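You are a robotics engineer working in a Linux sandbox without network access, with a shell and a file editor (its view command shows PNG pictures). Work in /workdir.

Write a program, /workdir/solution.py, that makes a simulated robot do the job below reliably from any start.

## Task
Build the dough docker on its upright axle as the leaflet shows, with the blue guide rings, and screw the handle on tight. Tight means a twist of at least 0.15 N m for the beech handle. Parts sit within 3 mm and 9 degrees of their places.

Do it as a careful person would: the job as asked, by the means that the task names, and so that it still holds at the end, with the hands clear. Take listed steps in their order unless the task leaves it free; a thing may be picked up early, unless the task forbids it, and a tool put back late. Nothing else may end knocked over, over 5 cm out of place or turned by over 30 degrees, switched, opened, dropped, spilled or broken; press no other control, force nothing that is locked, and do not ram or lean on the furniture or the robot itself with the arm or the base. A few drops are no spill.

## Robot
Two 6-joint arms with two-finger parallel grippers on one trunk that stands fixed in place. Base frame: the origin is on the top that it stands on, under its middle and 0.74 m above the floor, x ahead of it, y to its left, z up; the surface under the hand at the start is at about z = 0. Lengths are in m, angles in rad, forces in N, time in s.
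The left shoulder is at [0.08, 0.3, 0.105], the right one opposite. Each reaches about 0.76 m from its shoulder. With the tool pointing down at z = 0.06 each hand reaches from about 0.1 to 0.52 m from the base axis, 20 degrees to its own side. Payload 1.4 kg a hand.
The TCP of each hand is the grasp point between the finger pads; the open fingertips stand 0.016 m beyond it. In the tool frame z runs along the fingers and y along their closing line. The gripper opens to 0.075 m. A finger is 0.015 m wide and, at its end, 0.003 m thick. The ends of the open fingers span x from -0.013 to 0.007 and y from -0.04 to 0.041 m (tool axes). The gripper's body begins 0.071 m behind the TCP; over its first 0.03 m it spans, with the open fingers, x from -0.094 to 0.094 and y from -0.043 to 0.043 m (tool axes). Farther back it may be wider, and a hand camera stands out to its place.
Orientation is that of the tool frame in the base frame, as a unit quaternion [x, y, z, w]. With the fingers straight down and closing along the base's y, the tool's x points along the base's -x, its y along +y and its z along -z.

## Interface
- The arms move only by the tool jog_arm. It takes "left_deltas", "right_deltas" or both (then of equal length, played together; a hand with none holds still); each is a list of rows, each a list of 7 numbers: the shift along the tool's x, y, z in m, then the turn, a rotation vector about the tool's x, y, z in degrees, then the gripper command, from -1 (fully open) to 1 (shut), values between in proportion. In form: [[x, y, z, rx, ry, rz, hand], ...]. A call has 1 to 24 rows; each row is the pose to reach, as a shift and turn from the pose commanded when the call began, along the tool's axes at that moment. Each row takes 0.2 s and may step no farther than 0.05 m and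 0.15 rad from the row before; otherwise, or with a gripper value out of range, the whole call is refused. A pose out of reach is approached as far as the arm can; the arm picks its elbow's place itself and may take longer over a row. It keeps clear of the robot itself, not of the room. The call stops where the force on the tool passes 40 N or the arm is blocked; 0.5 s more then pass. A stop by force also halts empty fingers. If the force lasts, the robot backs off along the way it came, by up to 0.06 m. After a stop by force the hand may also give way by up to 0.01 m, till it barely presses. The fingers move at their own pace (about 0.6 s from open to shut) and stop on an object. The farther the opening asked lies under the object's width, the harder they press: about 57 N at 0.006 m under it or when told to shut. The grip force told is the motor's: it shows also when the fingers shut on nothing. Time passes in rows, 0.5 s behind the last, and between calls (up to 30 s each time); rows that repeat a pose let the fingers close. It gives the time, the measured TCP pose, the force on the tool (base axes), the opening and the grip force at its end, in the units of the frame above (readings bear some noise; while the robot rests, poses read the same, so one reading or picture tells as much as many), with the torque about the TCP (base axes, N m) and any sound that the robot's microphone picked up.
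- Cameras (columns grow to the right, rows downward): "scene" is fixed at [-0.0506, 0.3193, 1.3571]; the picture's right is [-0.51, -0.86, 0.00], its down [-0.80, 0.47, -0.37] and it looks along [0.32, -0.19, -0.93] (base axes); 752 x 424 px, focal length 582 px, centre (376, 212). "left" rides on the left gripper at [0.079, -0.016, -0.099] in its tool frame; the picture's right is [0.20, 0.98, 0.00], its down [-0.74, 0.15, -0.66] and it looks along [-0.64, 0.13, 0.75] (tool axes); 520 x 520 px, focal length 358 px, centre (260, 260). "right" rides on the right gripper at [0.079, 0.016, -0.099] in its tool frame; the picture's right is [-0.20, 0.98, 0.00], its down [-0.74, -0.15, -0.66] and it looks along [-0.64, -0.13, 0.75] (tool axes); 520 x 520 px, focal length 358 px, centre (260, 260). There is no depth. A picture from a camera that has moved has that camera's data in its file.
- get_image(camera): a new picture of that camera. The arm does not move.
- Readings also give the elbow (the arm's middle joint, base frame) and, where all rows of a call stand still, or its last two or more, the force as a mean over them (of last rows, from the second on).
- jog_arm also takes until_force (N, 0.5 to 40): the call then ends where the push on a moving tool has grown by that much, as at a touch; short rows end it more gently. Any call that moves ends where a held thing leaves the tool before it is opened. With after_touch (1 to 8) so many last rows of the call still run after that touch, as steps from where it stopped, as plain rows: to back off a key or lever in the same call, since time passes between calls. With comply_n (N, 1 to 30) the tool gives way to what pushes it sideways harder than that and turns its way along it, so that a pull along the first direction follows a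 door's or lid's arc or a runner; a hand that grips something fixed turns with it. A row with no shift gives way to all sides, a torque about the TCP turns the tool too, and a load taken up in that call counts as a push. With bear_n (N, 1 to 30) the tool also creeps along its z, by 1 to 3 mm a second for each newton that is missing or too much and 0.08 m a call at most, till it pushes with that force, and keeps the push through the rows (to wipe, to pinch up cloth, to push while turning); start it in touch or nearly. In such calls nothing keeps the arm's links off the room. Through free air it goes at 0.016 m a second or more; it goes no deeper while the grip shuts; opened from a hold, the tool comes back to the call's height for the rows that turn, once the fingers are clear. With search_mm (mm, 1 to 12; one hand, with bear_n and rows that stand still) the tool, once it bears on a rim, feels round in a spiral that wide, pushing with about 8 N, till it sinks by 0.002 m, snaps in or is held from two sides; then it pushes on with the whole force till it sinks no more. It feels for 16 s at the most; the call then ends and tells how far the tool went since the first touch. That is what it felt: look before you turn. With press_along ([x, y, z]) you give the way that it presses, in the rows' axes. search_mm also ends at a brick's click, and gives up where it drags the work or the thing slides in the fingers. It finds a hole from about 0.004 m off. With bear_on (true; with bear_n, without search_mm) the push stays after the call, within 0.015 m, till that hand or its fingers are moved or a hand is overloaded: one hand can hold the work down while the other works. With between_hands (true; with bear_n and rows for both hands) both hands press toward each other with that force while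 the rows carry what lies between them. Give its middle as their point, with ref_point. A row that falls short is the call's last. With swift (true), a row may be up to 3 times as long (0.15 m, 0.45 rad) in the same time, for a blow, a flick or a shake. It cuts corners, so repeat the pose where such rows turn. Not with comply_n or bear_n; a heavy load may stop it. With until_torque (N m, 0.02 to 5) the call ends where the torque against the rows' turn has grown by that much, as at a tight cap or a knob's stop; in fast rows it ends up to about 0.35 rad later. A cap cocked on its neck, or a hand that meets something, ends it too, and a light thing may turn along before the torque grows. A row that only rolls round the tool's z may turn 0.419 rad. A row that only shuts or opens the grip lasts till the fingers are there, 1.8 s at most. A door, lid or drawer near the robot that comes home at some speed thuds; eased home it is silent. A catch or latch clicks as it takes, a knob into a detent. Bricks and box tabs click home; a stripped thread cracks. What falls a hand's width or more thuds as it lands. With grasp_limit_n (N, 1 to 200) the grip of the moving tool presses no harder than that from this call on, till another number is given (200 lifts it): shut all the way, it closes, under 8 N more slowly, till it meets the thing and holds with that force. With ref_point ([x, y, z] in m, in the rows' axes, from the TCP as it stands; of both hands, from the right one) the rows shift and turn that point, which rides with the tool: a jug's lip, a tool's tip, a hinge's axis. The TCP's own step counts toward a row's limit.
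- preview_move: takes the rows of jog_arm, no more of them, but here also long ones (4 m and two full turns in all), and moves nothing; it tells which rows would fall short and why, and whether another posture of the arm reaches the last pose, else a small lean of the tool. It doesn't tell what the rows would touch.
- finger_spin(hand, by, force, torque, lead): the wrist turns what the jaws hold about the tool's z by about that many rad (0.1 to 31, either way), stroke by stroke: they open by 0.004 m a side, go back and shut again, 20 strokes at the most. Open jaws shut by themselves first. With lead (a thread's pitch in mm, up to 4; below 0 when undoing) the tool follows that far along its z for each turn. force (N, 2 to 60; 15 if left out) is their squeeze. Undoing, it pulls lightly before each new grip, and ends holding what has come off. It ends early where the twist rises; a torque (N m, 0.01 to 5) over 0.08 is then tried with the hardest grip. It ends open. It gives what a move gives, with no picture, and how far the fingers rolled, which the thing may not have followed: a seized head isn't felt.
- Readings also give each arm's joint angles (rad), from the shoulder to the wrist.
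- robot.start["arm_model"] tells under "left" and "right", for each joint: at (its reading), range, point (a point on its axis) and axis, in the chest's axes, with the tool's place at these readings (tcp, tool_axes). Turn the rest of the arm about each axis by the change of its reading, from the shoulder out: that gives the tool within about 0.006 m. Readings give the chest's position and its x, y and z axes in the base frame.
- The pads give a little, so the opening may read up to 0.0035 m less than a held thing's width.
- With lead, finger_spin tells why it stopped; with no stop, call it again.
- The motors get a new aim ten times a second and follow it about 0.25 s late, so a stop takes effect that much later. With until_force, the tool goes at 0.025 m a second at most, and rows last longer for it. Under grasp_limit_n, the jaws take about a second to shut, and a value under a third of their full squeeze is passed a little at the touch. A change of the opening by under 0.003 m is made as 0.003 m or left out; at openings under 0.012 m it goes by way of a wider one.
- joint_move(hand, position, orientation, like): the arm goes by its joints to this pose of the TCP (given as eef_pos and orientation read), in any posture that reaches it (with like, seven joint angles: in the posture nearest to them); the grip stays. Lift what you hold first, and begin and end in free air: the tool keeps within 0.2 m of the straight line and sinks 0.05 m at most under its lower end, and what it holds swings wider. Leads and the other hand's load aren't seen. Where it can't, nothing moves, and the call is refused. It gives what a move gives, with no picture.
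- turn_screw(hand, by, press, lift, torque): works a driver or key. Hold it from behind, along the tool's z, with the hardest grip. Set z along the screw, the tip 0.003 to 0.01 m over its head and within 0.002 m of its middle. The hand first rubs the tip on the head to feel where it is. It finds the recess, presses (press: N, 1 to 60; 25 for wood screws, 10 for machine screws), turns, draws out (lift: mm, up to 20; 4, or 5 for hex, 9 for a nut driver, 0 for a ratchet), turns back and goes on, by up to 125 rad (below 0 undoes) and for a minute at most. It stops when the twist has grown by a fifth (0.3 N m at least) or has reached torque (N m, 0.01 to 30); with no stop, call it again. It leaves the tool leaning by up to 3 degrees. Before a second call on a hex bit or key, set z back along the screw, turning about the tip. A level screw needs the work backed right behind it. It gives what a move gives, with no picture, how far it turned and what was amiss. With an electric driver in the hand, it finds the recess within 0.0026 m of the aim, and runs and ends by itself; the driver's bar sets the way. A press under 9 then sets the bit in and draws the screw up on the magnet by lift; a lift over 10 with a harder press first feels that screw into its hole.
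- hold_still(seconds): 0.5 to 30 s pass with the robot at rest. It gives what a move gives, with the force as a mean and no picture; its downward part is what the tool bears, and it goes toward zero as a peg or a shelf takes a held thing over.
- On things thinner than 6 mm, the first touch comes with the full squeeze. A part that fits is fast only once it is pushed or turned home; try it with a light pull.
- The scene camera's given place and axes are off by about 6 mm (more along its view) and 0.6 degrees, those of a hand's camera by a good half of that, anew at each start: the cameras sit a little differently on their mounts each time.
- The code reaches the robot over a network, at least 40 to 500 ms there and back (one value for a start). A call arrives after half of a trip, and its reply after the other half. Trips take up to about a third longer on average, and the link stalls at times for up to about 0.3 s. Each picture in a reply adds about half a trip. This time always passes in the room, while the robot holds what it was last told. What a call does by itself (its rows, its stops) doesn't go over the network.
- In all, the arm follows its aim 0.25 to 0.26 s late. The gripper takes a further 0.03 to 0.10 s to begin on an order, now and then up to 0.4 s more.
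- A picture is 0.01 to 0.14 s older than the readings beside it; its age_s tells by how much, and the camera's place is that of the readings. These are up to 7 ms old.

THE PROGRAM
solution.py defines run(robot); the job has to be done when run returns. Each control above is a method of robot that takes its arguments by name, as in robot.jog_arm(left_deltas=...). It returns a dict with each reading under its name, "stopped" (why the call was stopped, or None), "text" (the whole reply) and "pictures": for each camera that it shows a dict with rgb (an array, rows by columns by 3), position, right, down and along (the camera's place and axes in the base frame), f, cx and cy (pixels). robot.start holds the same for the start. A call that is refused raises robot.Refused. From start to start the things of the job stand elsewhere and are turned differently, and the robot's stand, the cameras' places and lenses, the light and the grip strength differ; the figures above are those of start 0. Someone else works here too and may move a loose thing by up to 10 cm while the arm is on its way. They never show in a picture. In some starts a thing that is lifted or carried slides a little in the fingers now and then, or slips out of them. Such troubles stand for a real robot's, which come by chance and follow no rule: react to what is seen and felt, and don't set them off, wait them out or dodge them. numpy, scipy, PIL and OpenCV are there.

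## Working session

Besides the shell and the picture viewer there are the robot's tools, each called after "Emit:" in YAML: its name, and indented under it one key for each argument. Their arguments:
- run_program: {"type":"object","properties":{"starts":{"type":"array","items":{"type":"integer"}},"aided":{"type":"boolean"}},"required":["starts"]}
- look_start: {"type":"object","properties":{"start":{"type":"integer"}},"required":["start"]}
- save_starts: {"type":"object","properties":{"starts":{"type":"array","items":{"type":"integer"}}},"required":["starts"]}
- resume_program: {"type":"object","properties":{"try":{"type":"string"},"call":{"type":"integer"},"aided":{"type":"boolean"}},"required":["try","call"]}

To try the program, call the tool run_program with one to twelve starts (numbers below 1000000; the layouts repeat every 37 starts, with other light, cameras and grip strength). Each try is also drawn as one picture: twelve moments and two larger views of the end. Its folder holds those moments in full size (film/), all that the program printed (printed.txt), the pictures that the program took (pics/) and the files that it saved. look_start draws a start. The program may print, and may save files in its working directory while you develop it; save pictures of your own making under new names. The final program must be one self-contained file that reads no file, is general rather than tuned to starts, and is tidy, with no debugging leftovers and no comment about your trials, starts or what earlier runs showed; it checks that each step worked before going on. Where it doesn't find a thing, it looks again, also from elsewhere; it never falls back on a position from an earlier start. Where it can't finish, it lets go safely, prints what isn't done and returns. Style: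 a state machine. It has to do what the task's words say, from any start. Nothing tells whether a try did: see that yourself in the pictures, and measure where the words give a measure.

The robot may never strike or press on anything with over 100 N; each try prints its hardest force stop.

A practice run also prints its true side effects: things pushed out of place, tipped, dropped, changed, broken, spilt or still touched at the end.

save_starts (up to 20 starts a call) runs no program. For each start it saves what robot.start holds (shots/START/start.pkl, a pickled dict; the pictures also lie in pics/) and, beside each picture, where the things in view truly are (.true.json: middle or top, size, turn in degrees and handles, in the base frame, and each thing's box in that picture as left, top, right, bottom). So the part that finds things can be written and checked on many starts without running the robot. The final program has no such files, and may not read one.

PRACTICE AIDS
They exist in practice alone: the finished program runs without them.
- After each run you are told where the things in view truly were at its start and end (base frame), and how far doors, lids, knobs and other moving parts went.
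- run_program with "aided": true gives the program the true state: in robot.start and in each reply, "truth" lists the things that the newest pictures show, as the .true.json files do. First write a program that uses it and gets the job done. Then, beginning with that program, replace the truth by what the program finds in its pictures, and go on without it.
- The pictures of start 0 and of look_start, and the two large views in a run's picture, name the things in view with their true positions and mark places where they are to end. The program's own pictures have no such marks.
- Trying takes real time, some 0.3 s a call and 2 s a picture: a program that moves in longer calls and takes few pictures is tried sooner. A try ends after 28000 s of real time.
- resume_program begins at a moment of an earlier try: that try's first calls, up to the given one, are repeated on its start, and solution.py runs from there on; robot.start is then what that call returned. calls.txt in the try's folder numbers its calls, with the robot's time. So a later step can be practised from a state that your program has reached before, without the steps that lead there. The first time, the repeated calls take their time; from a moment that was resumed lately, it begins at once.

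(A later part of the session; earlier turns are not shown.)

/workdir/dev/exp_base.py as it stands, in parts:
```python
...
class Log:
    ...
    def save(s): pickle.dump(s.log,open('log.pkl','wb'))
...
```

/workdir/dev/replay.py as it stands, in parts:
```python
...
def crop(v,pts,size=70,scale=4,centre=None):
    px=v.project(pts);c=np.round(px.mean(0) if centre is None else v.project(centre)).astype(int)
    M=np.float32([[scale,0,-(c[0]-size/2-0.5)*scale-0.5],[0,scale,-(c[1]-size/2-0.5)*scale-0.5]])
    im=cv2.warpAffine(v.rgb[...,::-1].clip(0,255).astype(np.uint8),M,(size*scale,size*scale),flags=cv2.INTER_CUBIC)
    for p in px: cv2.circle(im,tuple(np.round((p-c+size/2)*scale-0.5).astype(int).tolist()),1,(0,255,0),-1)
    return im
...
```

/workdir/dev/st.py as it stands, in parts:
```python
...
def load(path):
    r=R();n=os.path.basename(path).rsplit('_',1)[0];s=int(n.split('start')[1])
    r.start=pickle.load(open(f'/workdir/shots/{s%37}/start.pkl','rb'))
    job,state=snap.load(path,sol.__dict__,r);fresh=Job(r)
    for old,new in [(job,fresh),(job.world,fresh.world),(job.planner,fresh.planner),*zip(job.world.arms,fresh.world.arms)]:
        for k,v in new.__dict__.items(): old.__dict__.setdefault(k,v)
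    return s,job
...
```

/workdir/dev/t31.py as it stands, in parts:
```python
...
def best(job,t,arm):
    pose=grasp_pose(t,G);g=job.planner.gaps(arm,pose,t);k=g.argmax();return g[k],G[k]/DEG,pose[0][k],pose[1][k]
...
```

Emit:
run_program:
  starts: [468104,570596,717189,978738,92636,321839,799646,621140,176957,311722,636855,342926]

```text
start 468104: the program ran to its end; ended at 866 s after 544 calls; force stops 0; side effects: none; picture: runs/025_start468104/film.png
truly, at the start (base frame, m): blue guide ring middle [0.461, 0.071, 0.006], turned 159.0 degrees; white studded wheel middle [0.142, -0.085, 0.007], turned -37.0 degrees; black spacer middle [0.481, -0.016, 0.006], turned 147.0 degrees; white studded wheel middle [0.551, 0.029, 0.007], turned 130.0 degrees; white studded wheel middle [0.208, 0.041, 0.007], turned 62.0 degrees; black spacer middle [0.352, 0.048, 0.006], turned -97.0 degrees; white studded wheel middle [0.371, 0.286, 0.007], turned -99.0 degrees; blue guide ring middle [0.403, -0.206, 0.006], turned -80.0 degrees; brass collar middle [0.271, 0.254, 0.005], turned 37.0 degrees; beech handle middle [0.467, 0.231, 0.015], turned -143.0 degrees; yellow turmeric pot middle [0.425, -0.29, 0.021], turned 0.0 degrees; brown cumin pot middle [0.345, -0.285, 0.021], turned 0.0 degrees; beige coriander pot middle [0.37, -0.36, 0.021], turned 0.0 degrees; green fennel pot middle [0.455, -0.36, 0.021], turned 0.0 degrees; white salt pot middle [0.505, -0.285, 0.021], turned 0.0 degrees; red chilli pot middle [0.285, -0.36, 0.021], turned 0.0 degrees
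truly, at the end (base frame, m): blue guide ring middle [0.355, 0.13, 0.082], turned 118.0 degrees; white studded wheel middle [0.355, 0.129, 0.095], turned 5.0 degrees; black spacer middle [0.355, 0.129, 0.132], turned -173.0 degrees; white studded wheel middle [0.355, 0.13, 0.12], turned 125.0 degrees; black spacer middle [0.355, 0.13, 0.107], turned 29.0 degrees; white studded wheel middle [0.355, 0.13, 0.144], turned 88.0 degrees; black spacer middle [0.355, 0.13, 0.157], turned -180.0 degrees; white studded wheel middle [0.355, 0.13, 0.169], turned -127.0 degrees; blue guide ring middle [0.355, 0.13, 0.182], turned -44.0 degrees; brass collar middle [0.355, 0.13, 0.192], turned -12.0 degrees; beech handle middle [0.355, 0.13, 0.236], turned 146.0 degrees; red chilli pot middle [0.285, -0.36, 0.021], turned 0.0 degrees; black mustard pot middle [0.265, -0.28, 0.021], turned 0.0 degrees; round wooden spice caddy middle [0.375, -0.53, 0.017], turned -90.0 degrees; beige coriander pot middle [0.37, -0.36, 0.021], turned 0.0 degrees; brown cumin pot middle [0.345, -0.285, 0.021], turned 0.0 degrees
pick: the left hand does not get down to the table
The handle took 4.0 turns and a twist of 0.60 N m.
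The docker is built and its handle is tight.

start 570596: the program ran to its end; ended at 939 s after 527 calls; force stops 0; side effects: none; picture: runs/025_start570596/film.png
truly, at the start (base frame, m): blue guide ring middle [0.579, 0.111, 0.006], turned 32.0 degrees; white studded wheel middle [0.5, -0.164, 0.007], turned -161.0 degrees; black spacer middle [0.156, -0.008, 0.006], turned -117.0 degrees; white studded wheel middle [0.374, -0.082, 0.007], turned 79.0 degrees; black spacer middle [0.331, -0.175, 0.006], turned 80.0 degrees; white studded wheel middle [0.387, 0.033, 0.007], turned -170.0 degrees; black spacer middle [0.282, 0.095, 0.006], turned 167.0 degrees; white studded wheel middle [0.255, 0.255, 0.007], turned 2.0 degrees; blue guide ring middle [0.156, 0.102, 0.006], turned 15.0 degrees; brass collar middle [0.385, 0.239, 0.005], turned -61.0 degrees; beech handle middle [0.288, 0.01, 0.015], turned -39.0 degrees; yellow turmeric pot middle [0.425, -0.29, 0.021], turned 0.0 degrees; brown cumin pot middle [0.345, -0.285, 0.021], turned 0.0 degrees; beige coriander pot middle [0.37, -0.36, 0.021], turned 0.0 degrees; green fennel pot middle [0.455, -0.36, 0.021], turned 0.0 degrees; white salt pot middle [0.505, -0.285, 0.021], turned 0.0 degrees
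truly, at the end (base frame, m): blue guide ring middle [0.355, 0.131, 0.182], turned 11.0 degrees; white studded wheel middle [0.355, 0.131, 0.144], turned -153.0 degrees; white studded wheel middle [0.355, 0.131, 0.095], turned 90.0 degrees; white studded wheel middle [0.355, 0.131, 0.12], turned -63.0 degrees; blue guide ring middle [0.355, 0.131, 0.082], turned 13.0 degrees; beech handle middle [0.355, 0.13, 0.236], turned 147.0 degrees; red chilli pot middle [0.285, -0.36, 0.021], turned 0.0 degrees; black mustard pot middle [0.265, -0.28, 0.021], turned 0.0 degrees; round wooden spice caddy middle [0.375, -0.53, 0.017], turned -90.0 degrees; beige coriander pot middle [0.37, -0.36, 0.021], turned 0.0 degrees; brown cumin pot middle [0.345, -0.285, 0.021], turned 0.0 degrees; green fennel pot middle [0.455, -0.36, 0.021], turned 0.0 degrees; red guide ring middle [0.435, 0.42, 0.006], turned 90.0 degrees; yellow turmeric pot middle [0.425, -0.29, 0.021], turned 0.0 degrees
The handle took 4.0 turns and a twist of 0.62 N m.
The docker is built and its handle is tight.

start 717189: the program ran to its end; ended at 804 s after 527 calls; force stops 0; side effects: none; picture: runs/025_start717189/film.png
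truly, at the start (base frame, m): blue guide ring middle [0.539, -0.068, 0.006], turned 145.0 degrees; white studded wheel middle [0.403, 0.153, 0.007], turned -12.0 degrees; black spacer middle [0.237, -0.117, 0.006], turned 147.0 degrees; white studded wheel middle [0.341, -0.068, 0.007], turned -16.0 degrees; black spacer middle [0.147, -0.131, 0.006], turned 75.0 degrees; white studded wheel middle [0.191, 0.075, 0.007], turned -99.0 degrees; black spacer middle [0.324, 0.148, 0.006], turned 156.0 degrees; white studded wheel middle [0.261, 0.305, 0.007], turned 124.0 degrees; blue guide ring middle [0.296, -0.205, 0.006], turned -66.0 degrees; brass collar middle [0.279, 0.078, 0.005], turned -134.0 degrees; beech handle middle [0.45, 0.054, 0.015], turned 96.0 degrees; red guide ring middle [0.435, 0.32, 0.006], turned 90.0 degrees; yellow turmeric pot middle [0.425, -0.39, 0.021], turned 0.0 degrees; brown cumin pot middle [0.345, -0.385, 0.021], turned 0.0 degrees; white salt pot middle [0.505, -0.385, 0.021], turned 0.0 degrees; red guide ring middle [0.48, -0.18, 0.006], turned 90.0 degrees
truly, at the end (base frame, m): blue guide ring middle [0.356, 0.03, 0.182], turned 166.0 degrees; white studded wheel middle [0.355, 0.03, 0.095], turned -35.0 degrees; white studded wheel middle [0.355, 0.03, 0.12], turned -69.0 degrees; white studded wheel middle [0.355, 0.03, 0.144], turned 47.0 degrees; blue guide ring middle [0.355, 0.03, 0.082], turned -47.0 degrees; brass collar middle [0.356, 0.03, 0.192], turned -60.0 degrees; beech handle middle [0.355, 0.03, 0.236], turned 132.0 degrees; red chilli pot middle [0.285, -0.46, 0.021], turned 0.0 degrees; black mustard pot middle [0.265, -0.38, 0.021], turned 0.0 degrees; brown cumin pot middle [0.345, -0.385,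 0.021], turned 0.0 degrees; beige coriander pot middle [0.37, -0.46, 0.021], turned 0.0 degrees; yellow turmeric pot middle [0.425, -0.39, 0.021], turned 0.0 degrees; round wooden spice caddy middle [0.375, -0.63, 0.017], turned -90.0 degrees; green fennel pot middle [0.455, -0.46, 0.021], turned 0.0 degrees
The handle took 4.1 turns and a twist of 0.38 N m.
The docker is built and its handle is tight.

start 978738: the program ran to its end; ended at 963 s after 566 calls; force stops 0; side effects: none; picture: runs/025_start978738/film.png
truly, at the start (base frame, m): blue guide ring middle [0.481, 0.142, 0.006], turned 11.0 degrees; white studded wheel middle [0.465, 0.031, 0.007], turned -61.0 degrees; black spacer middle [0.292, 0.125, 0.006], turned 96.0 degrees; white studded wheel middle [0.426, -0.086, 0.007], turned 30.0 degrees; black spacer middle [0.183, 0.131, 0.006], turned 168.0 degrees; white studded wheel middle [0.409, 0.24, 0.007], turned -124.0 degrees; black spacer middle [0.338, 0.168, 0.006], turned 102.0 degrees; white studded wheel middle [0.319, 0.281, 0.007], turned 15.0 degrees; blue guide ring middle [0.147, -0.118, 0.006], turned 154.0 degrees; brass collar middle [0.261, 0.042, 0.005], turned -117.0 degrees; beech handle middle [0.571, -0.034, 0.015], turned -171.0 degrees; red guide ring middle [0.435, 0.32, 0.006], turned 90.0 degrees; yellow turmeric pot middle [0.425, -0.39, 0.021], turned 0.0 degrees; brown cumin pot middle [0.345, -0.385, 0.021], turned 0.0 degrees; white salt pot middle [0.505, -0.385, 0.021], turned 0.0 degrees; red guide ring middle [0.48, -0.18, 0.006], turned 90.0 degrees
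truly, at the end (base frame, m): blue guide ring middle [0.354, 0.03, 0.182], turned -22.0 degrees; white studded wheel middle [0.354, 0.03, 0.12], turned 10.0 degrees; white studded wheel middle [0.355, 0.03, 0.144], turned 173.0 degrees; white studded wheel middle [0.355, 0.03, 0.095], turned -29.0 degrees; blue guide ring middle [0.355, 0.031, 0.082], turned -180.0 degrees; beech handle middle [0.355, 0.03, 0.236], turned 103.0 degrees; red chilli pot middle [0.285, -0.46, 0.021], turned 0.0 degrees; black mustard pot middle [0.265, -0.38, 0.021], turned 0.0 degrees; brown cumin pot middle [0.345, -0.385, 0.021], turned 0.0 degrees; beige coriander pot middle [0.37, -0.46, 0.021], turned 0.0 degrees; round wooden spice caddy middle [0.375, -0.63, 0.017], turned -90.0 degrees; yellow turmeric pot middle [0.425, -0.39, 0.021], turned 0.0 degrees; green fennel pot middle [0.455, -0.46, 0.021], turned 0.0 degrees
pick: the jaws missed the wheel
The handle took 4.2 turns and a twist of 0.53 N m.
The docker is built and its handle is tight.

start 92636: the program ran to its end; ended at 813 s after 523 calls; force stops 0; side effects: none; picture: runs/025_start92636/film.png
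truly, at the start (base frame, m): blue guide ring middle [0.162, 0.06, 0.006], turned -33.0 degrees; white studded wheel middle [0.244, 0.015, 0.007], turned -91.0 degrees; black spacer middle [0.159, -0.076, 0.006], turned 78.0 degrees; white studded wheel middle [0.376, -0.143, 0.007], turned 146.0 degrees; black spacer middle [0.25, -0.293, 0.006], turned 53.0 degrees; white studded wheel middle [0.473, 0.088, 0.007], turned 124.0 degrees; black spacer middle [0.282, 0.167, 0.006], turned -38.0 degrees; white studded wheel middle [0.348, 0.229, 0.007], turned 103.0 degrees; blue guide ring middle [0.284, -0.134, 0.006], turned 85.0 degrees; brass collar middle [0.392, -0.034, 0.005], turned 76.0 degrees; beech handle middle [0.369, -0.287, 0.015], turned -31.0 degrees; red guide ring middle [0.435, 0.32, 0.006], turned 90.0 degrees; yellow turmeric pot middle [0.425, -0.39, 0.021], turned 0.0 degrees; brown cumin pot middle [0.345, -0.385, 0.021], turned 0.0 degrees; white salt pot middle [0.505, -0.385, 0.021], turned 0.0 degrees; red guide ring middle [0.48, -0.18, 0.006], turned 90.0 degrees
truly, at the end (base frame, m): blue guide ring middle [0.355, 0.03, 0.182], turned 16.0 degrees; white studded wheel middle [0.355, 0.029, 0.169], turned -60.0 degrees; black spacer middle [0.355, 0.029, 0.107], turned 104.0 degrees; white studded wheel middle [0.355, 0.03, 0.095], turned 153.0 degrees; black spacer middle [0.355, 0.03, 0.157], turned 84.0 degrees; white studded wheel middle [0.355, 0.029, 0.144], turned 107.0 degrees; black spacer middle [0.355, 0.03, 0.132], turned -37.0 degrees; white studded wheel middle [0.355, 0.03, 0.12], turned 68.0 degrees; blue guide ring middle [0.355, 0.03, 0.082], turned 104.0 degrees; brass collar middle [0.355, 0.03, 0.192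], turned -15.0 degrees; beech handle middle [0.355, 0.03, 0.236], turned -135.0 degrees; red chilli pot middle [0.285, -0.46, 0.021], turned 0.0 degrees; black mustard pot middle [0.265, -0.38, 0.021], turned 0.0 degrees; brown cumin pot middle [0.345, -0.385, 0.021], turned 0.0 degrees; beige coriander pot middle [0.37, -0.46, 0.021], turned 0.0 degrees; round wooden spice caddy middle [0.375, -0.63, 0.017], turned -90.0 degrees
The handle took 4.0 turns and a twist of 0.62 N m.
The docker is built and its handle is tight.

start 321839: the program ran to its end; ended at 962 s after 561 calls; force stops 0; side effects: none; picture: runs/025_start321839/film.png
truly, at the start (base frame, m): blue guide ring middle [0.217, 0.012, 0.006], turned 36.0 degrees; white studded wheel middle [0.238, -0.222, 0.007], turned 46.0 degrees; black spacer middle [0.29, 0.12, 0.006], turned 145.0 degrees; white studded wheel middle [0.33, -0.349, 0.007], turned -128.0 degrees; black spacer middle [0.278, -0.117, 0.006], turned 179.0 degrees; white studded wheel middle [0.439, -0.047, 0.007], turned -123.0 degrees; black spacer middle [0.29, 0.006, 0.006], turned -5.0 degrees; white studded wheel middle [0.347, -0.188, 0.007], turned 149.0 degrees; blue guide ring middle [0.446, -0.148, 0.006], turned -151.0 degrees; brass collar middle [0.373, 0.087, 0.005], turned 153.0 degrees; beech handle middle [0.54, -0.12, 0.015], turned 127.0 degrees; red guide ring middle [0.435, 0.22, 0.006], turned 90.0 degrees; red guide ring middle [0.48, -0.28, 0.006], turned 90.0 degrees; yellow turmeric pot middle [0.425, -0.49, 0.021], turned 0.0 degrees; brown cumin pot middle [0.345, -0.485, 0.021], turned 0.0 degrees; dough docker leaflet middle [0.613, 0.187, 0.133], turned -94.0 degrees
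truly, at the end (base frame, m): blue guide ring middle [0.355, -0.07, 0.082], turned 39.0 degrees; white studded wheel middle [0.354, -0.07, 0.144], turned 109.0 degrees; white studded wheel middle [0.355, -0.071, 0.12], turned -82.0 degrees; white studded wheel middle [0.354, -0.07, 0.169], turned -150.0 degrees; black spacer middle [0.355, -0.07, 0.107], turned -6.0 degrees; white studded wheel middle [0.355, -0.07, 0.095], turned 141.0 degrees; blue guide ring middle [0.355, -0.07, 0.182], turned -136.0 degrees; brass collar middle [0.355, -0.07, 0.192], turned 138.0 degrees; beech handle middle [0.355, -0.07, 0.236], turned -147.0 degrees; black mustard pot middle [0.265, -0.48, 0.021], turned 0.0 degrees; brown cumin pot middle [0.345, -0.485, 0.021], turned 0.0 degrees; beige coriander pot middle [0.37, -0.56, 0.021], turned 0.0 degrees; yellow turmeric pot middle [0.425, -0.49, 0.021], turned 0.0 degrees; green fennel pot middle [0.455, -0.56, 0.021], turned 0.0 degrees
The handle took 4.1 turns and a twist of 0.68 N m.
The docker is built and its handle is tight.

start 799646: the program ran to its end; ended at 1128 s after 777 calls; force stops 0; side effects: none; picture: runs/025_start799646/film.png
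truly, at the start (base frame, m): blue guide ring middle [0.319, 0.497, 0.006], turned 4.0 degrees; white studded wheel middle [0.346, 0.406, 0.007], turned 114.0 degrees; white studded wheel middle [0.148, 0.376, 0.007], turned -167.0 degrees; black spacer middle [0.231, 0.294, 0.006], turned 173.0 degrees; white studded wheel middle [0.334, 0.295, 0.007], turned 37.0 degrees; black spacer middle [0.169, 0.244, 0.006], turned 106.0 degrees; white studded wheel middle [0.215, 0.481, 0.007], turned 6.0 degrees; blue guide ring middle [0.111, 0.127, 0.006], turned 124.0 degrees; brass collar middle [0.246, 0.2, 0.005], turned -6.0 degrees; beech handle middle [0.484, 0.277, 0.015], turned 8.0 degrees; spice caddy leaflet middle [0.534, -0.3, 0.133], turned -90.0 degrees; round wooden spice caddy middle [0.275, -0.28, 0.017], turned -90.0 degrees; red guide ring middle [0.335, 0.67, 0.006], turned 90.0 degrees; green fennel pot middle [0.355, -0.11, 0.021], turned 0.0 degrees; beige coriander pot middle [0.27, -0.11, 0.021], turned 0.0 degrees; docker axle middle [0.255, 0.38, 0.108], turned -90.0 degrees
truly, at the end (base frame, m): blue guide ring middle [0.255, 0.38, 0.082], turned 8.0 degrees; white studded wheel middle [0.254, 0.38, 0.144], turned 42.0 degrees; white studded wheel middle [0.255, 0.38, 0.095], turned 58.0 degrees; white studded wheel middle [0.255, 0.38, 0.12], turned 72.0 degrees; blue guide ring middle [0.255, 0.38, 0.182], turned -113.0 degrees; beech handle middle [0.255, 0.38, 0.236], turned 170.0 degrees; docker axle middle [0.255, 0.38, 0.108], turned -94.0 degrees; round wooden spice caddy middle [0.275, -0.28, 0.017], turned -90.0 degrees; red guide ring middle [0.335, 0.67, 0.006], turned 90.0 degrees
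pick: the left arm fell short
mount: the handle does not go on the axle
mount: the part slipped out of the left hand
The handle took 4.0 turns and a twist of 0.74 N m.
The docker is built and its handle is tight.

start 621140: the program ran to its end; ended at 909 s after 613 calls; force stops 0; side effects: none; picture: runs/025_start621140/film.png
truly, at the start (base frame, m): blue guide ring middle [0.227, 0.349, 0.006], turned -55.0 degrees; white studded wheel middle [0.416, 0.268, 0.007], turned 41.0 degrees; black spacer middle [0.237, 0.483, 0.006], turned -118.0 degrees; white studded wheel middle [0.586, 0.308, 0.007], turned -19.0 degrees; black spacer middle [0.28, 0.27, 0.006], turned 116.0 degrees; black spacer middle [0.379, 0.187, 0.006], turned 92.0 degrees; white studded wheel middle [0.34, 0.577, 0.007], turned -138.0 degrees; blue guide ring middle [0.347, 0.092, 0.006], turned 62.0 degrees; brass collar middle [0.189, 0.203, 0.005], turned 15.0 degrees; beech handle middle [0.477, 0.459, 0.015], turned -70.0 degrees; round wooden spice caddy middle [0.375, -0.28, 0.017], turned -90.0 degrees; beige coriander pot middle [0.37, -0.11, 0.021], turned 0.0 degrees; green fennel pot middle [0.455, -0.11, 0.021], turned 0.0 degrees; spice caddy leaflet middle [0.634, -0.3, 0.133], turned -90.0 degrees; red chilli pot middle [0.285, -0.11, 0.021], turned 0.0 degrees; red guide ring middle [0.435, 0.67, 0.006], turned 90.0 degrees
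truly, at the end (base frame, m): blue guide ring middle [0.356, 0.38, 0.182], turned -105.0 degrees; white studded wheel middle [0.355, 0.379, 0.095], turned 59.0 degrees; white studded wheel middle [0.355, 0.379, 0.144], turned -19.0 degrees; white studded wheel middle [0.355, 0.379, 0.12], turned -175.0 degrees; blue guide ring middle [0.355, 0.379, 0.082], turned 109.0 degrees; beech handle middle [0.355, 0.38, 0.236], turned 172.0 degrees; docker axle middle [0.355, 0.38, 0.108], turned -94.0 degrees; round wooden spice caddy middle [0.375, -0.28, 0.017], turned -90.0 degrees
The handle took 4.1 turns and a twist of 0.70 N m.
The docker is built and its handle is tight.

start 176957: the program ran to its end; ended at 837 s after 591 calls; force stops 0; side effects: none; picture: runs/025_start176957/film.png
truly, at the start (base frame, m): blue guide ring middle [0.509, 0.276, 0.006], turned -8.0 degrees; white studded wheel middle [0.174, 0.347, 0.007], turned -5.0 degrees; black spacer middle [0.253, 0.36, 0.006], turned 120.0 degrees; white studded wheel middle [0.34, 0.242, 0.007], turned 63.0 degrees; black spacer middle [0.131, 0.509, 0.006], turned -11.0 degrees; white studded wheel middle [0.225, 0.67, 0.007], turned -17.0 degrees; black spacer middle [0.298, 0.569, 0.006], turned 124.0 degrees; white studded wheel middle [0.387, 0.692, 0.007], turned 103.0 degrees; blue guide ring middle [0.403, 0.601, 0.006], turned -78.0 degrees; brass collar middle [0.074, 0.661, 0.005], turned 179.0 degrees; beech handle middle [0.223, 0.176, 0.015], turned 85.0 degrees; red guide ring middle [0.43, 0.27, 0.006], turned 90.0 degrees; round wooden spice caddy middle [0.325, -0.18, 0.017], turned -90.0 degrees; spice caddy leaflet middle [0.584, -0.2, 0.133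], turned -90.0 degrees; docker axle middle [0.305, 0.48, 0.108], turned -90.0 degrees; yellow turmeric pot middle [0.375, 0.06, 0.021], turned 0.0 degrees
truly, at the end (base frame, m): blue guide ring middle [0.304, 0.48, 0.182], turned -58.0 degrees; beech handle middle [0.305, 0.48, 0.236], turned -148.0 degrees; docker axle middle [0.305, 0.48, 0.108], turned -94.0 degrees
The handle took 4.2 turns and a twist of 0.60 N m.
The docker is built and its handle is tight.

start 311722: the program ran to its end; ended at 985 s after 542 calls; force stops 0; side effects: none; picture: runs/025_start311722/film.png
truly, at the start (base frame, m): blue guide ring middle [0.459, 0.16, 0.006], turned 111.0 degrees; white studded wheel middle [0.561, -0.048, 0.007], turned 94.0 degrees; black spacer middle [0.451, 0.077, 0.006], turned -16.0 degrees; white studded wheel middle [0.475, -0.002, 0.007], turned -36.0 degrees; black spacer middle [0.399, -0.286, 0.006], turned 122.0 degrees; white studded wheel middle [0.306, -0.132, 0.007], turned -64.0 degrees; black spacer middle [0.387, 0.117, 0.006], turned -49.0 degrees; white studded wheel middle [0.277, 0.209, 0.007], turned -26.0 degrees; blue guide ring middle [0.167, 0.146, 0.006], turned -55.0 degrees; brass collar middle [0.335, 0.135, 0.005], turned 26.0 degrees; beech handle middle [0.22, 0.02, 0.015], turned -45.0 degrees; red guide ring middle [0.435, 0.32, 0.006], turned 90.0 degrees; yellow turmeric pot middle [0.425, -0.39, 0.021], turned 0.0 degrees; brown cumin pot middle [0.345, -0.385, 0.021], turned 0.0 degrees; white salt pot middle [0.505, -0.385, 0.021], turned 0.0 degrees; red guide ring middle [0.48, -0.18, 0.006], turned 90.0 degrees
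truly, at the end (base frame, m): blue guide ring middle [0.355, 0.029, 0.082], turned 82.0 degrees; white studded wheel middle [0.355, 0.03, 0.12], turned 78.0 degrees; white studded wheel middle [0.355, 0.03, 0.144], turned -29.0 degrees; black spacer middle [0.355, 0.03, 0.157], turned 166.0 degrees; white studded wheel middle [0.355, 0.03, 0.095], turned -38.0 degrees; black spacer middle [0.355, 0.03, 0.132], turned 29.0 degrees; blue guide ring middle [0.355, 0.03, 0.182], turned -113.0 degrees; beech handle middle [0.355, 0.03, 0.236], turned -134.0 degrees; red chilli pot middle [0.285, -0.46, 0.021], turned 0.0 degrees; black mustard pot middle [0.265, -0.38, 0.021], turned 0.0 degrees; brown cumin pot middle [0.345, -0.385, 0.021], turned 0.0 degrees; beige coriander pot middle [0.37, -0.46, 0.021], turned 0.0 degrees; round wooden spice caddy middle [0.375, -0.63, 0.017], turned -90.0 degrees; yellow turmeric pot middle [0.425, -0.39, 0.021], turned 0.0 degrees; green fennel pot middle [0.455, -0.46, 0.021], turned 0.0 degrees; red guide ring middle [0.435, 0.32, 0.006], turned 90.0 degrees
The handle took 4.0 turns and a twist of 0.63 N m.
The docker is built and its handle is tight.

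start 636855: the program ran to its end; ended at 809 s after 527 calls; force stops 0; side effects: none; picture: runs/025_start636855/film.png
truly, at the start (base frame, m): white studded wheel middle [0.311, 0.15, 0.007], turned -144.0 degrees; black spacer middle [0.493, 0.067, 0.006], turned 168.0 degrees; white studded wheel middle [0.367, -0.179, 0.007], turned 171.0 degrees; black spacer middle [0.105, -0.017, 0.006], turned 50.0 degrees; white studded wheel middle [0.449, 0.203, 0.007], turned -87.0 degrees; black spacer middle [0.444, 0.119, 0.006], turned -148.0 degrees; white studded wheel middle [0.172, 0.077, 0.007], turned 136.0 degrees; blue guide ring middle [0.209, -0.203, 0.006], turned 20.0 degrees; brass collar middle [0.299, -0.105, 0.005], turned -95.0 degrees; beech handle middle [0.237, -0.015, 0.015], turned 71.0 degrees; red guide ring middle [0.435, 0.32, 0.006], turned 90.0 degrees; yellow turmeric pot middle [0.425, -0.39, 0.021], turned 0.0 degrees; brown cumin pot middle [0.345, -0.385, 0.021], turned 0.0 degrees; white salt pot middle [0.505, -0.385, 0.021], turned 0.0 degrees; red guide ring middle [0.48, -0.18, 0.006], turned 90.0 degrees; black mustard pot middle [0.265, -0.38, 0.021], turned 0.0 degrees
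truly, at the end (base frame, m): blue guide ring middle [0.355, 0.03, 0.082], turned -120.0 degrees; white studded wheel middle [0.355, 0.031, 0.095], turned -145.0 degrees; black spacer middle [0.355, 0.031, 0.107], turned 149.0 degrees; white studded wheel middle [0.355, 0.031, 0.144], turned -175.0 degrees; black spacer middle [0.355, 0.03, 0.157], turned -176.0 degrees; white studded wheel middle [0.355, 0.031, 0.12], turned -123.0 degrees; black spacer middle [0.355, 0.031, 0.132], turned -170.0 degrees; white studded wheel middle [0.355, 0.031, 0.169], turned 127.0 degrees; blue guide ring middle [0.355, 0.031, 0.182], turned 105.0 degrees; brass collar middle [0.355, 0.031, 0.192], turned -81.0 degrees; beech handle middle [0.355, 0.03, 0.236], turned -135.0 degrees; red chilli pot middle [0.285, -0.46, 0.021], turned 0.0 degrees; black mustard pot middle [0.265, -0.38, 0.021], turned 0.0 degrees; brown cumin pot middle [0.345, -0.385, 0.021], turned 0.0 degrees; beige coriander pot middle [0.37, -0.46, 0.021], turned 0.0 degrees; round wooden spice caddy middle [0.375, -0.63, 0.017], turned -90.0 degrees
The handle took 4.0 turns and a twist of 0.74 N m.
The docker is built and its handle is tight.

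start 342926: the program ran to its end; ended at 813 s after 544 calls; force stops 0; side effects: none; picture: runs/025_start342926/film.png
truly, at the start (base frame, m): blue guide ring middle [0.489, 0.049, 0.006], turned 176.0 degrees; white studded wheel middle [0.418, 0.196, 0.007], turned 156.0 degrees; black spacer middle [0.334, 0.204, 0.006], turned -32.0 degrees; white studded wheel middle [0.345, -0.166, 0.007], turned 174.0 degrees; black spacer middle [0.477, 0.124, 0.006], turned -20.0 degrees; white studded wheel middle [0.179, 0.139, 0.007], turned -66.0 degrees; black spacer middle [0.455, -0.035, 0.006], turned 79.0 degrees; white studded wheel middle [0.266, 0.131, 0.007], turned -99.0 degrees; blue guide ring middle [0.147, -0.151, 0.006], turned -147.0 degrees; brass collar middle [0.388, 0.092, 0.005], turned -110.0 degrees; beech handle middle [0.193, -0.029, 0.015], turned -130.0 degrees; red guide ring middle [0.435, 0.32, 0.006], turned 90.0 degrees; yellow turmeric pot middle [0.425, -0.39, 0.021], turned 0.0 degrees; brown cumin pot middle [0.345, -0.385, 0.021], turned 0.0 degrees; white salt pot middle [0.505, -0.385, 0.021], turned 0.0 degrees; red guide ring middle [0.48, -0.18, 0.006], turned 90.0 degrees
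truly, at the end (base frame, m): blue guide ring middle [0.354, 0.03, 0.082], turned 164.0 degrees; white studded wheel middle [0.355, 0.03, 0.095], turned 127.0 degrees; white studded wheel middle [0.354, 0.03, 0.144], turned -100.0 degrees; white studded wheel middle [0.354, 0.03, 0.12], turned -110.0 degrees; blue guide ring middle [0.355, 0.03, 0.182], turned -56.0 degrees; beech handle middle [0.355, 0.03, 0.236], turned 133.0 degrees; red chilli pot middle [0.285, -0.46, 0.021], turned 0.0 degrees; black mustard pot middle [0.265, -0.38, 0.021], turned 0.0 degrees; brown cumin pot middle [0.345, -0.385, 0.021], turned 0.0 degrees; beige coriander pot middle [0.37, -0.46, 0.021], turned 0.0 degrees; round wooden spice caddy middle [0.375, -0.63, 0.017], turned -90.0 degrees; yellow turmeric pot middle [0.425, -0.39, 0.021], turned 0.0 degrees; green fennel pot middle [0.455, -0.46, 0.021], turned 0.0 degrees; red guide ring middle [0.435, 0.32, 0.006], turned 90.0 degrees
mount: the part slipped out of the left hand
The wheel is not on the axle.
The handle took 4.0 turns and a twist of 0.63 N m.
The docker is built and its handle is tight.
```

```bash
cd /workdir/dev; ls /workdir/runs/025_start799646 /workdir/runs/025_start799646/film; rm -f a.png b.png; python - <<'EOF'
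from PIL import Image,ImageDraw
import glob,json,os,numpy as np
S=[468104,570596,717189,978738,92636,321839,799646,621140,176957,311722,636855,342926]
W=Image.new('RGB',(4*400,3*300))
for i,s in enumerate(S):
    d=f'/workdir/runs/025_start{s}'
    im=Image.open(d+'/film.png').convert('RGB')
    f=sorted(glob.glob(d+'/film/*.png'))
    W.paste(Image.open(f[11] if len(f)>11 else f[-1]).convert('RGB').resize((400,226)),(i%4*400,i//4*300))
    ImageDraw.Draw(W).text((i%4*400+4,i//4*300+230),str(s),fill='yellow')
W.save('a.png');print(f)
EOF
```

```text
/workdir/runs/025_start799646:
calls.txt
film
film.png
pics
printed.txt
solution.py

/workdir/runs/025_start799646/film:
00_0s.png
01_32s.png
02_76s.png
03_138s.png
04_203s.png
05_283s.png
06_387s.png
07_537s.png
08_696s.png
09_860s.png
10_1005s.png
11_1128s.png
['/workdir/runs/025_start342926/film/00_0s.png', '/workdir/runs/025_start342926/film/01_27s.png', '/workdir/runs/025_start342926/film/02_64s.png', '/workdir/runs/025_start342926/film/03_107s.png', '/workdir/runs/025_start342926/film/04_141s.png', '/workdir/runs/025_start342926/film/05_202s.png', '/workdir/runs/025_start342926/film/06_252s.png', '/workdir/runs/025_start342926/film/07_352s.png', '/workdir/runs/025_start342926/film/08_436s.png', '/workdir/runs/025_start342926/film/09_599s.png', '/workdir/runs/025_start342926/film/10_703s.png', '/workdir/runs/025_start342926/film/11_813s.png']
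```

View /workdir/runs/025_start799646/film.png

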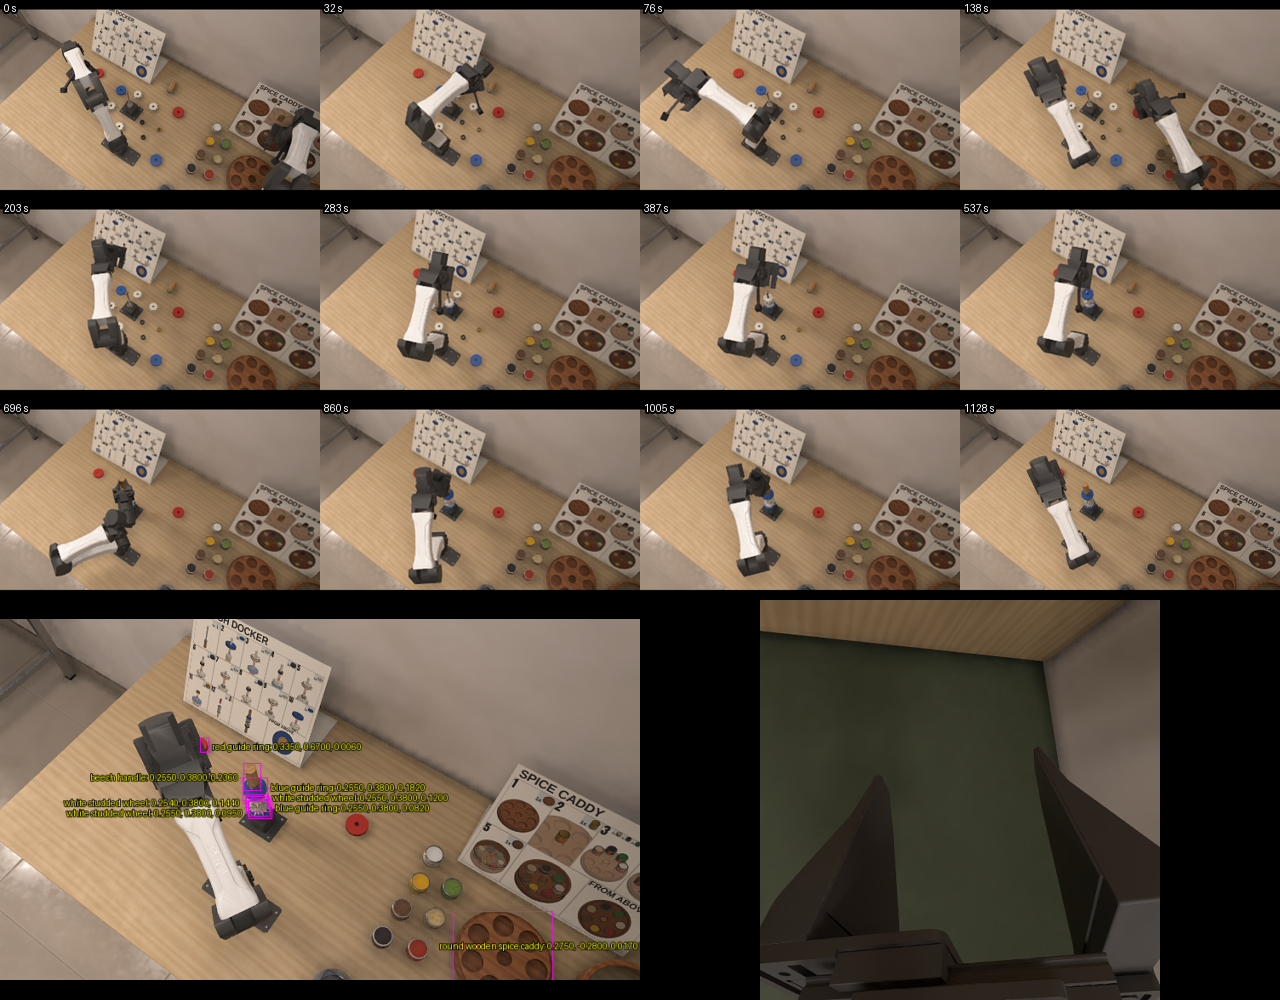

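```bash
cd /workdir/dev; rm -f a.png b.png; python - <<'EOF'
from PIL import Image,ImageDraw
import glob,json,os,numpy as np
S={468104:(.355,.13),570596:(.355,.13),717189:(.355,.03),978738:(.355,.03),92636:(.355,.03),321839:(.355,-.07),799646:(.255,.38),621140:(.355,.38),176957:(.305,.48),311722:(.355,.03),636855:(.355,.03),342926:(.355,.03)}
W=Image.new('RGB',(4*420,3*320))
for i,(s,xy) in enumerate(S.items()):
    d=f'/workdir/runs/025_start{s}'
    c=json.load(open(d+'/pics/000_scene.json'));c=c.get('camera',c) if isinstance(c.get('camera'),dict) else c
    v=np.array([*xy,0.1])-c['position'];z=v@c['along'];u,w=c['cx']+c['f']*(v@c['right'])/z,c['cy']+c['f']*(v@c['down'])/z
    im=Image.open(sorted(glob.glob(d+'/film/*.png'))[-1]).convert('RGB');k=im.size[0]/(2*c['cx'])
    W.paste(im.crop([int(k*t) for t in (u-140,w-95,u+140,w+118)]).resize((420,320),Image.LANCZOS),(i%4*420,i//4*320))
    ImageDraw.Draw(W).text((i%4*420+4,i//4*320+4),str(s),fill='yellow')
W.save('a.png');print(im.size)
EOF
```

```text
(640, 400)
```

View /workdir/dev/a.png

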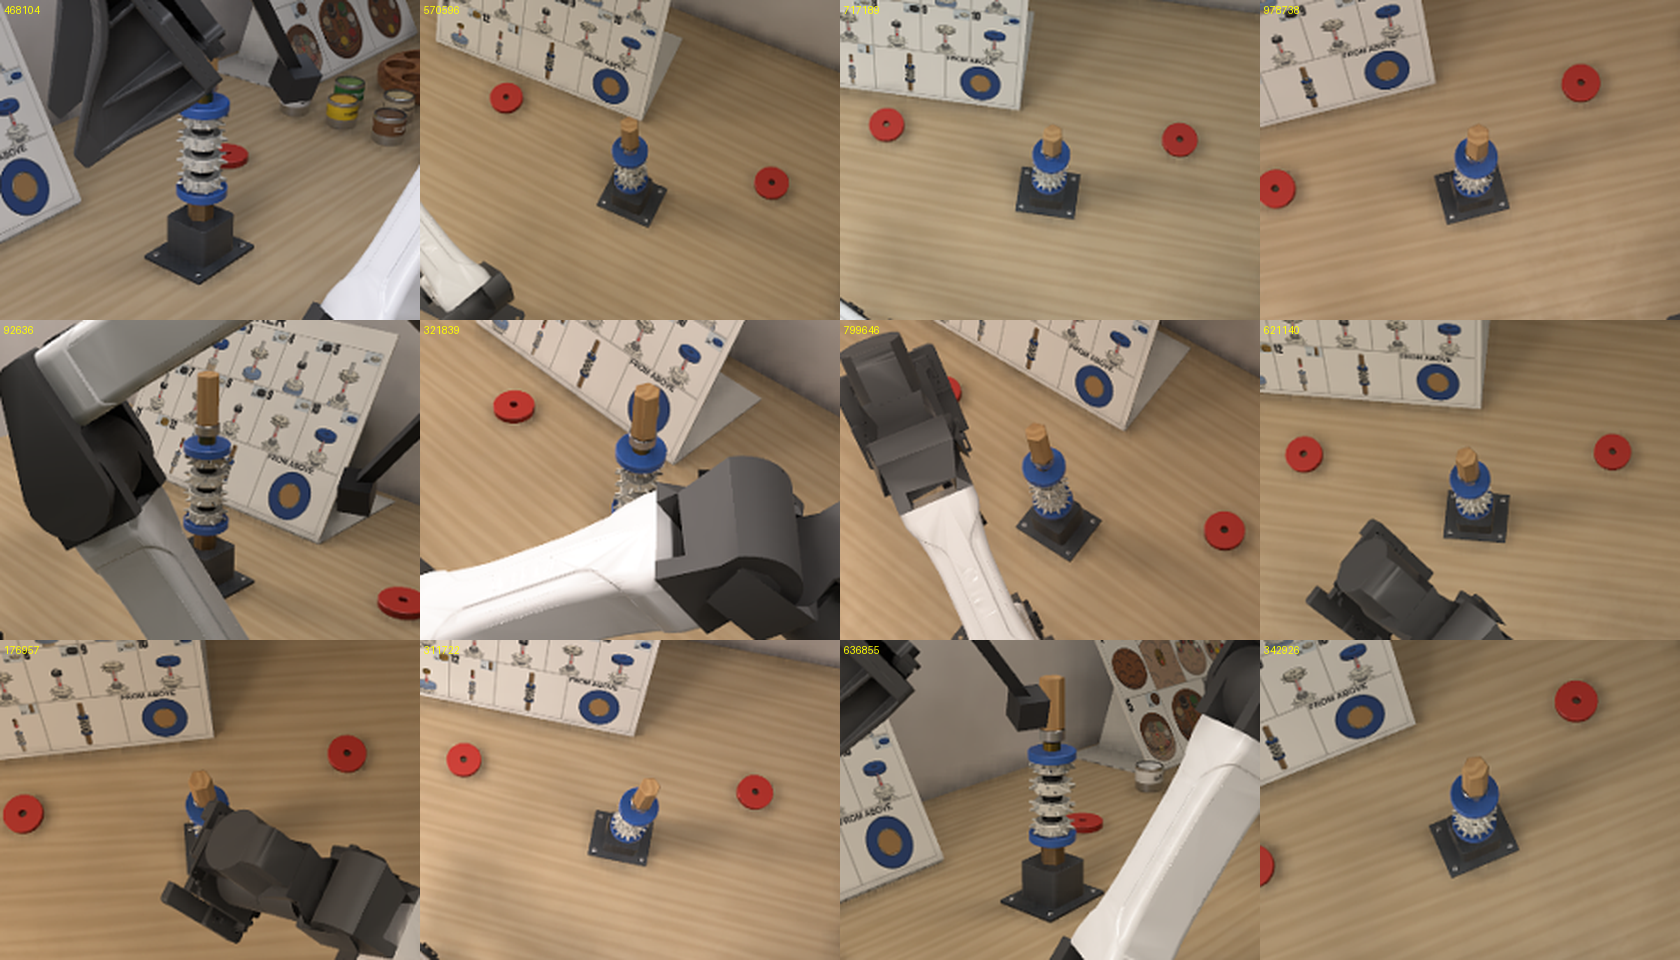

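```bash
cd /workdir/dev; rm -f a.png b.png; python - <<'EOF'
from PIL import Image,ImageDraw
import glob,json,os,numpy as np
S={468104:(.355,.13),570596:(.355,.13),717189:(.355,.03),978738:(.355,.03),92636:(.355,.03),321839:(.355,-.07),799646:(.255,.38),621140:(.355,.38),176957:(.305,.48),311722:(.355,.03),636855:(.355,.03),342926:(.355,.03)}
W=Image.new('RGB',(6*260,2*260))
for i,(s,xy) in enumerate(S.items()):
    d=f'/workdir/runs/025_start{s}';best=(0,)
    for f in sorted(glob.glob(d+'/pics/*t.png'),key=lambda f:int(os.path.basename(f).split('_')[0]))[-30:]:
        c=json.load(open(f[:-4]+'.json'));v=np.array([*xy,0.192])-c['position'];z=v@c['along']
        if not 0.05<z<0.2: continue
        u,w=c['cx']+c['f']*(v@c['right'])/z,c['cy']+c['f']*(v@c['down'])/z
        if not(60<u<460 and 0<w<300): continue
        im=Image.open(f).convert('RGB').crop((int(u-130),int(w-110),int(u+130),int(w+150)));a=np.array(im)[70:150,90:170].astype(float)+4
        n=((a[...,1]/a[...,2]>2.0)&(a[...,0]/a[...,1]<1.7)).sum()
        if n>best[0]: best=(n,im,f)
    if best[0]: W.paste(best[1],(i%6*260,i//6*260));print(s,best[0],os.path.basename(best[2]),end=' | ')
    ImageDraw.Draw(W).text((i%6*260+4,i//6*260+4),str(s),fill='yellow')
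W.save('a.png')
fs=sorted(glob.glob('/workdir/runs/025_start799646/pics/*.png'),key=lambda f:int(os.path.basename(f).split('_')[0]))[-18:]
W=Image.new('RGB',(6*270,3*270))
for i,f in enumerate(fs):
    W.paste(Image.open(f).convert('RGB').resize((270,270)),(i%6*270,i//6*270));ImageDraw.Draw(W).text((i%6*270+4,i//6*270+4),os.path.basename(f),fill='yellow')
W.save('b.png')
EOF
echo; grep -il "thud\|crack" /workdir/runs/025_*/calls.txt /workdir/runs/025_*/printed.txt; head -3 /workdir/runs/025_start799646/calls.txt
```

```text
468104 639 368_left.png | 570596 606 378_left.png | 717189 538 372_right.png | 978738 745 384_left.png | 92636 753 375_right.png | 321839 112 397_right.png | 799646 745 412_left.png | 621140 579 396_left.png | 176957 913 377_left.png | 311722 738 378_right.png | 636855 698 374_left.png | 342926 799 395_left.png | 
1 0.1 s get_image
2 2.7 s jog_arm
3 4.9 s jog_arm
```

View /workdir/dev/a.png

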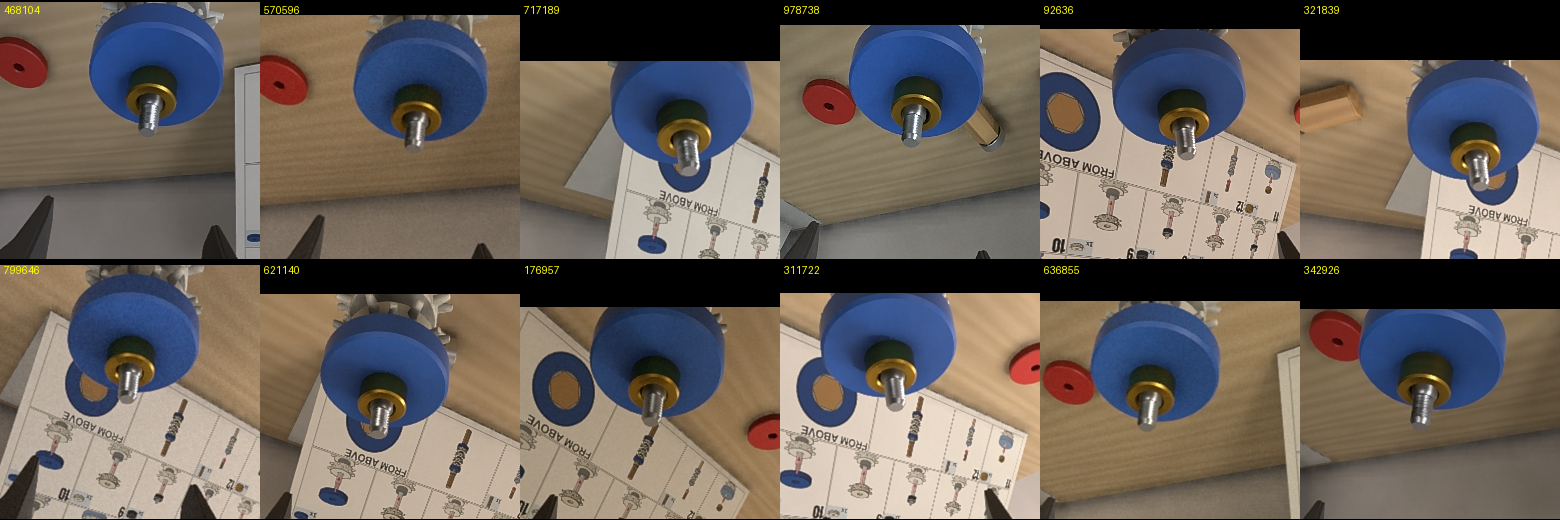

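View /workdir/dev/b.png

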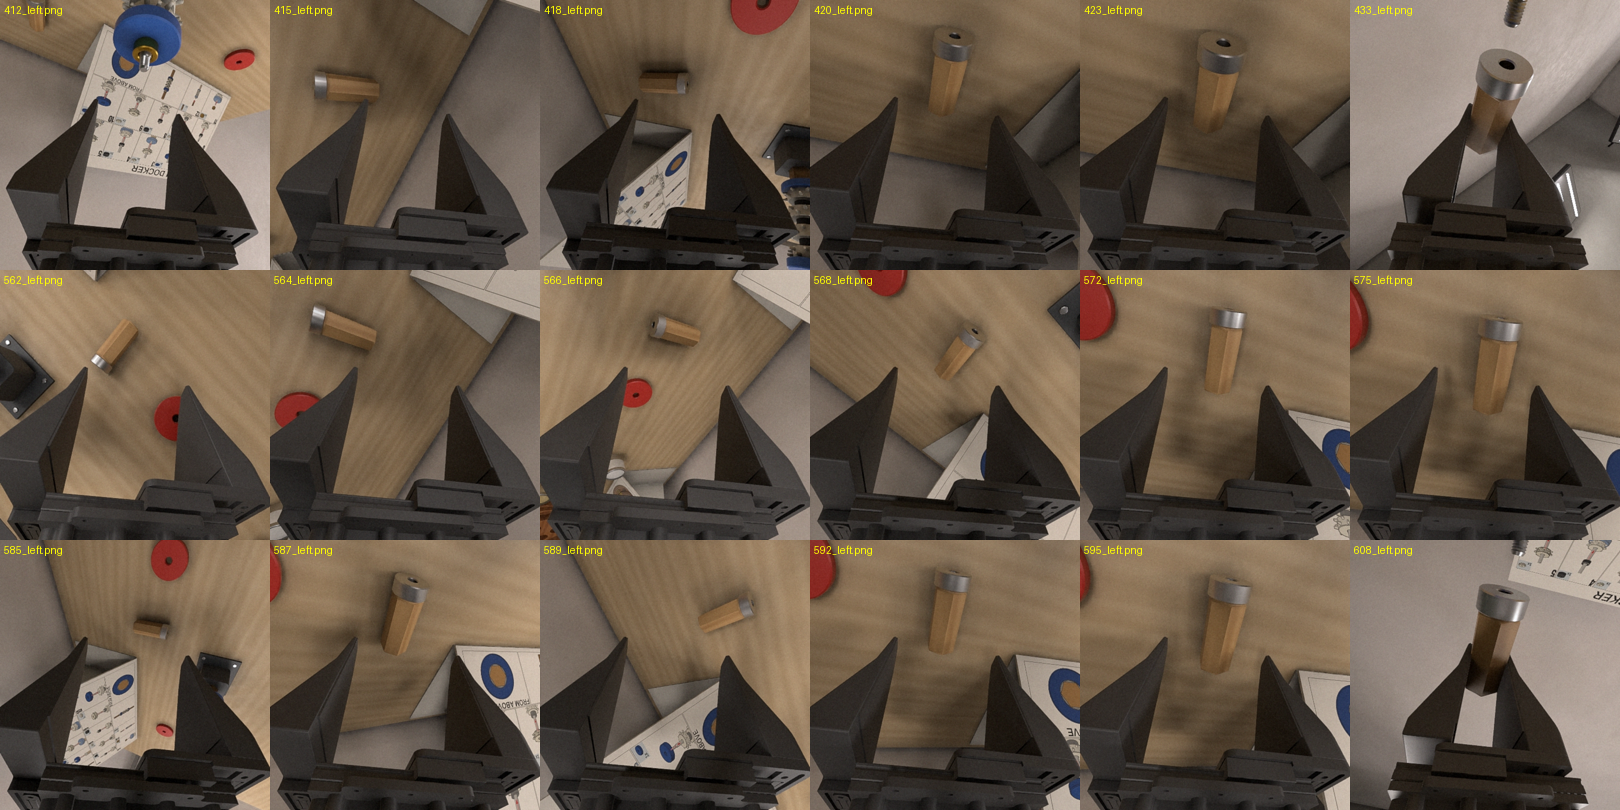

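```bash
cd /workdir/dev; md5sum ../solution.py final_a.py; python -c "
import random; r=random.SystemRandom()
print([l+37*r.randrange(100,27000) for l in (5,7,15,24,32,35,36,0,1,3,4,6)])"
```

```text
e4a4301e7108ed130ed9fca1f1300577  ../solution.py
e4a4301e7108ed130ed9fca1f1300577  final_a.py
[845307, 195145, 915136, 74875, 184662, 787395, 53908, 161246, 825841, 296373, 70600, 962265]
```

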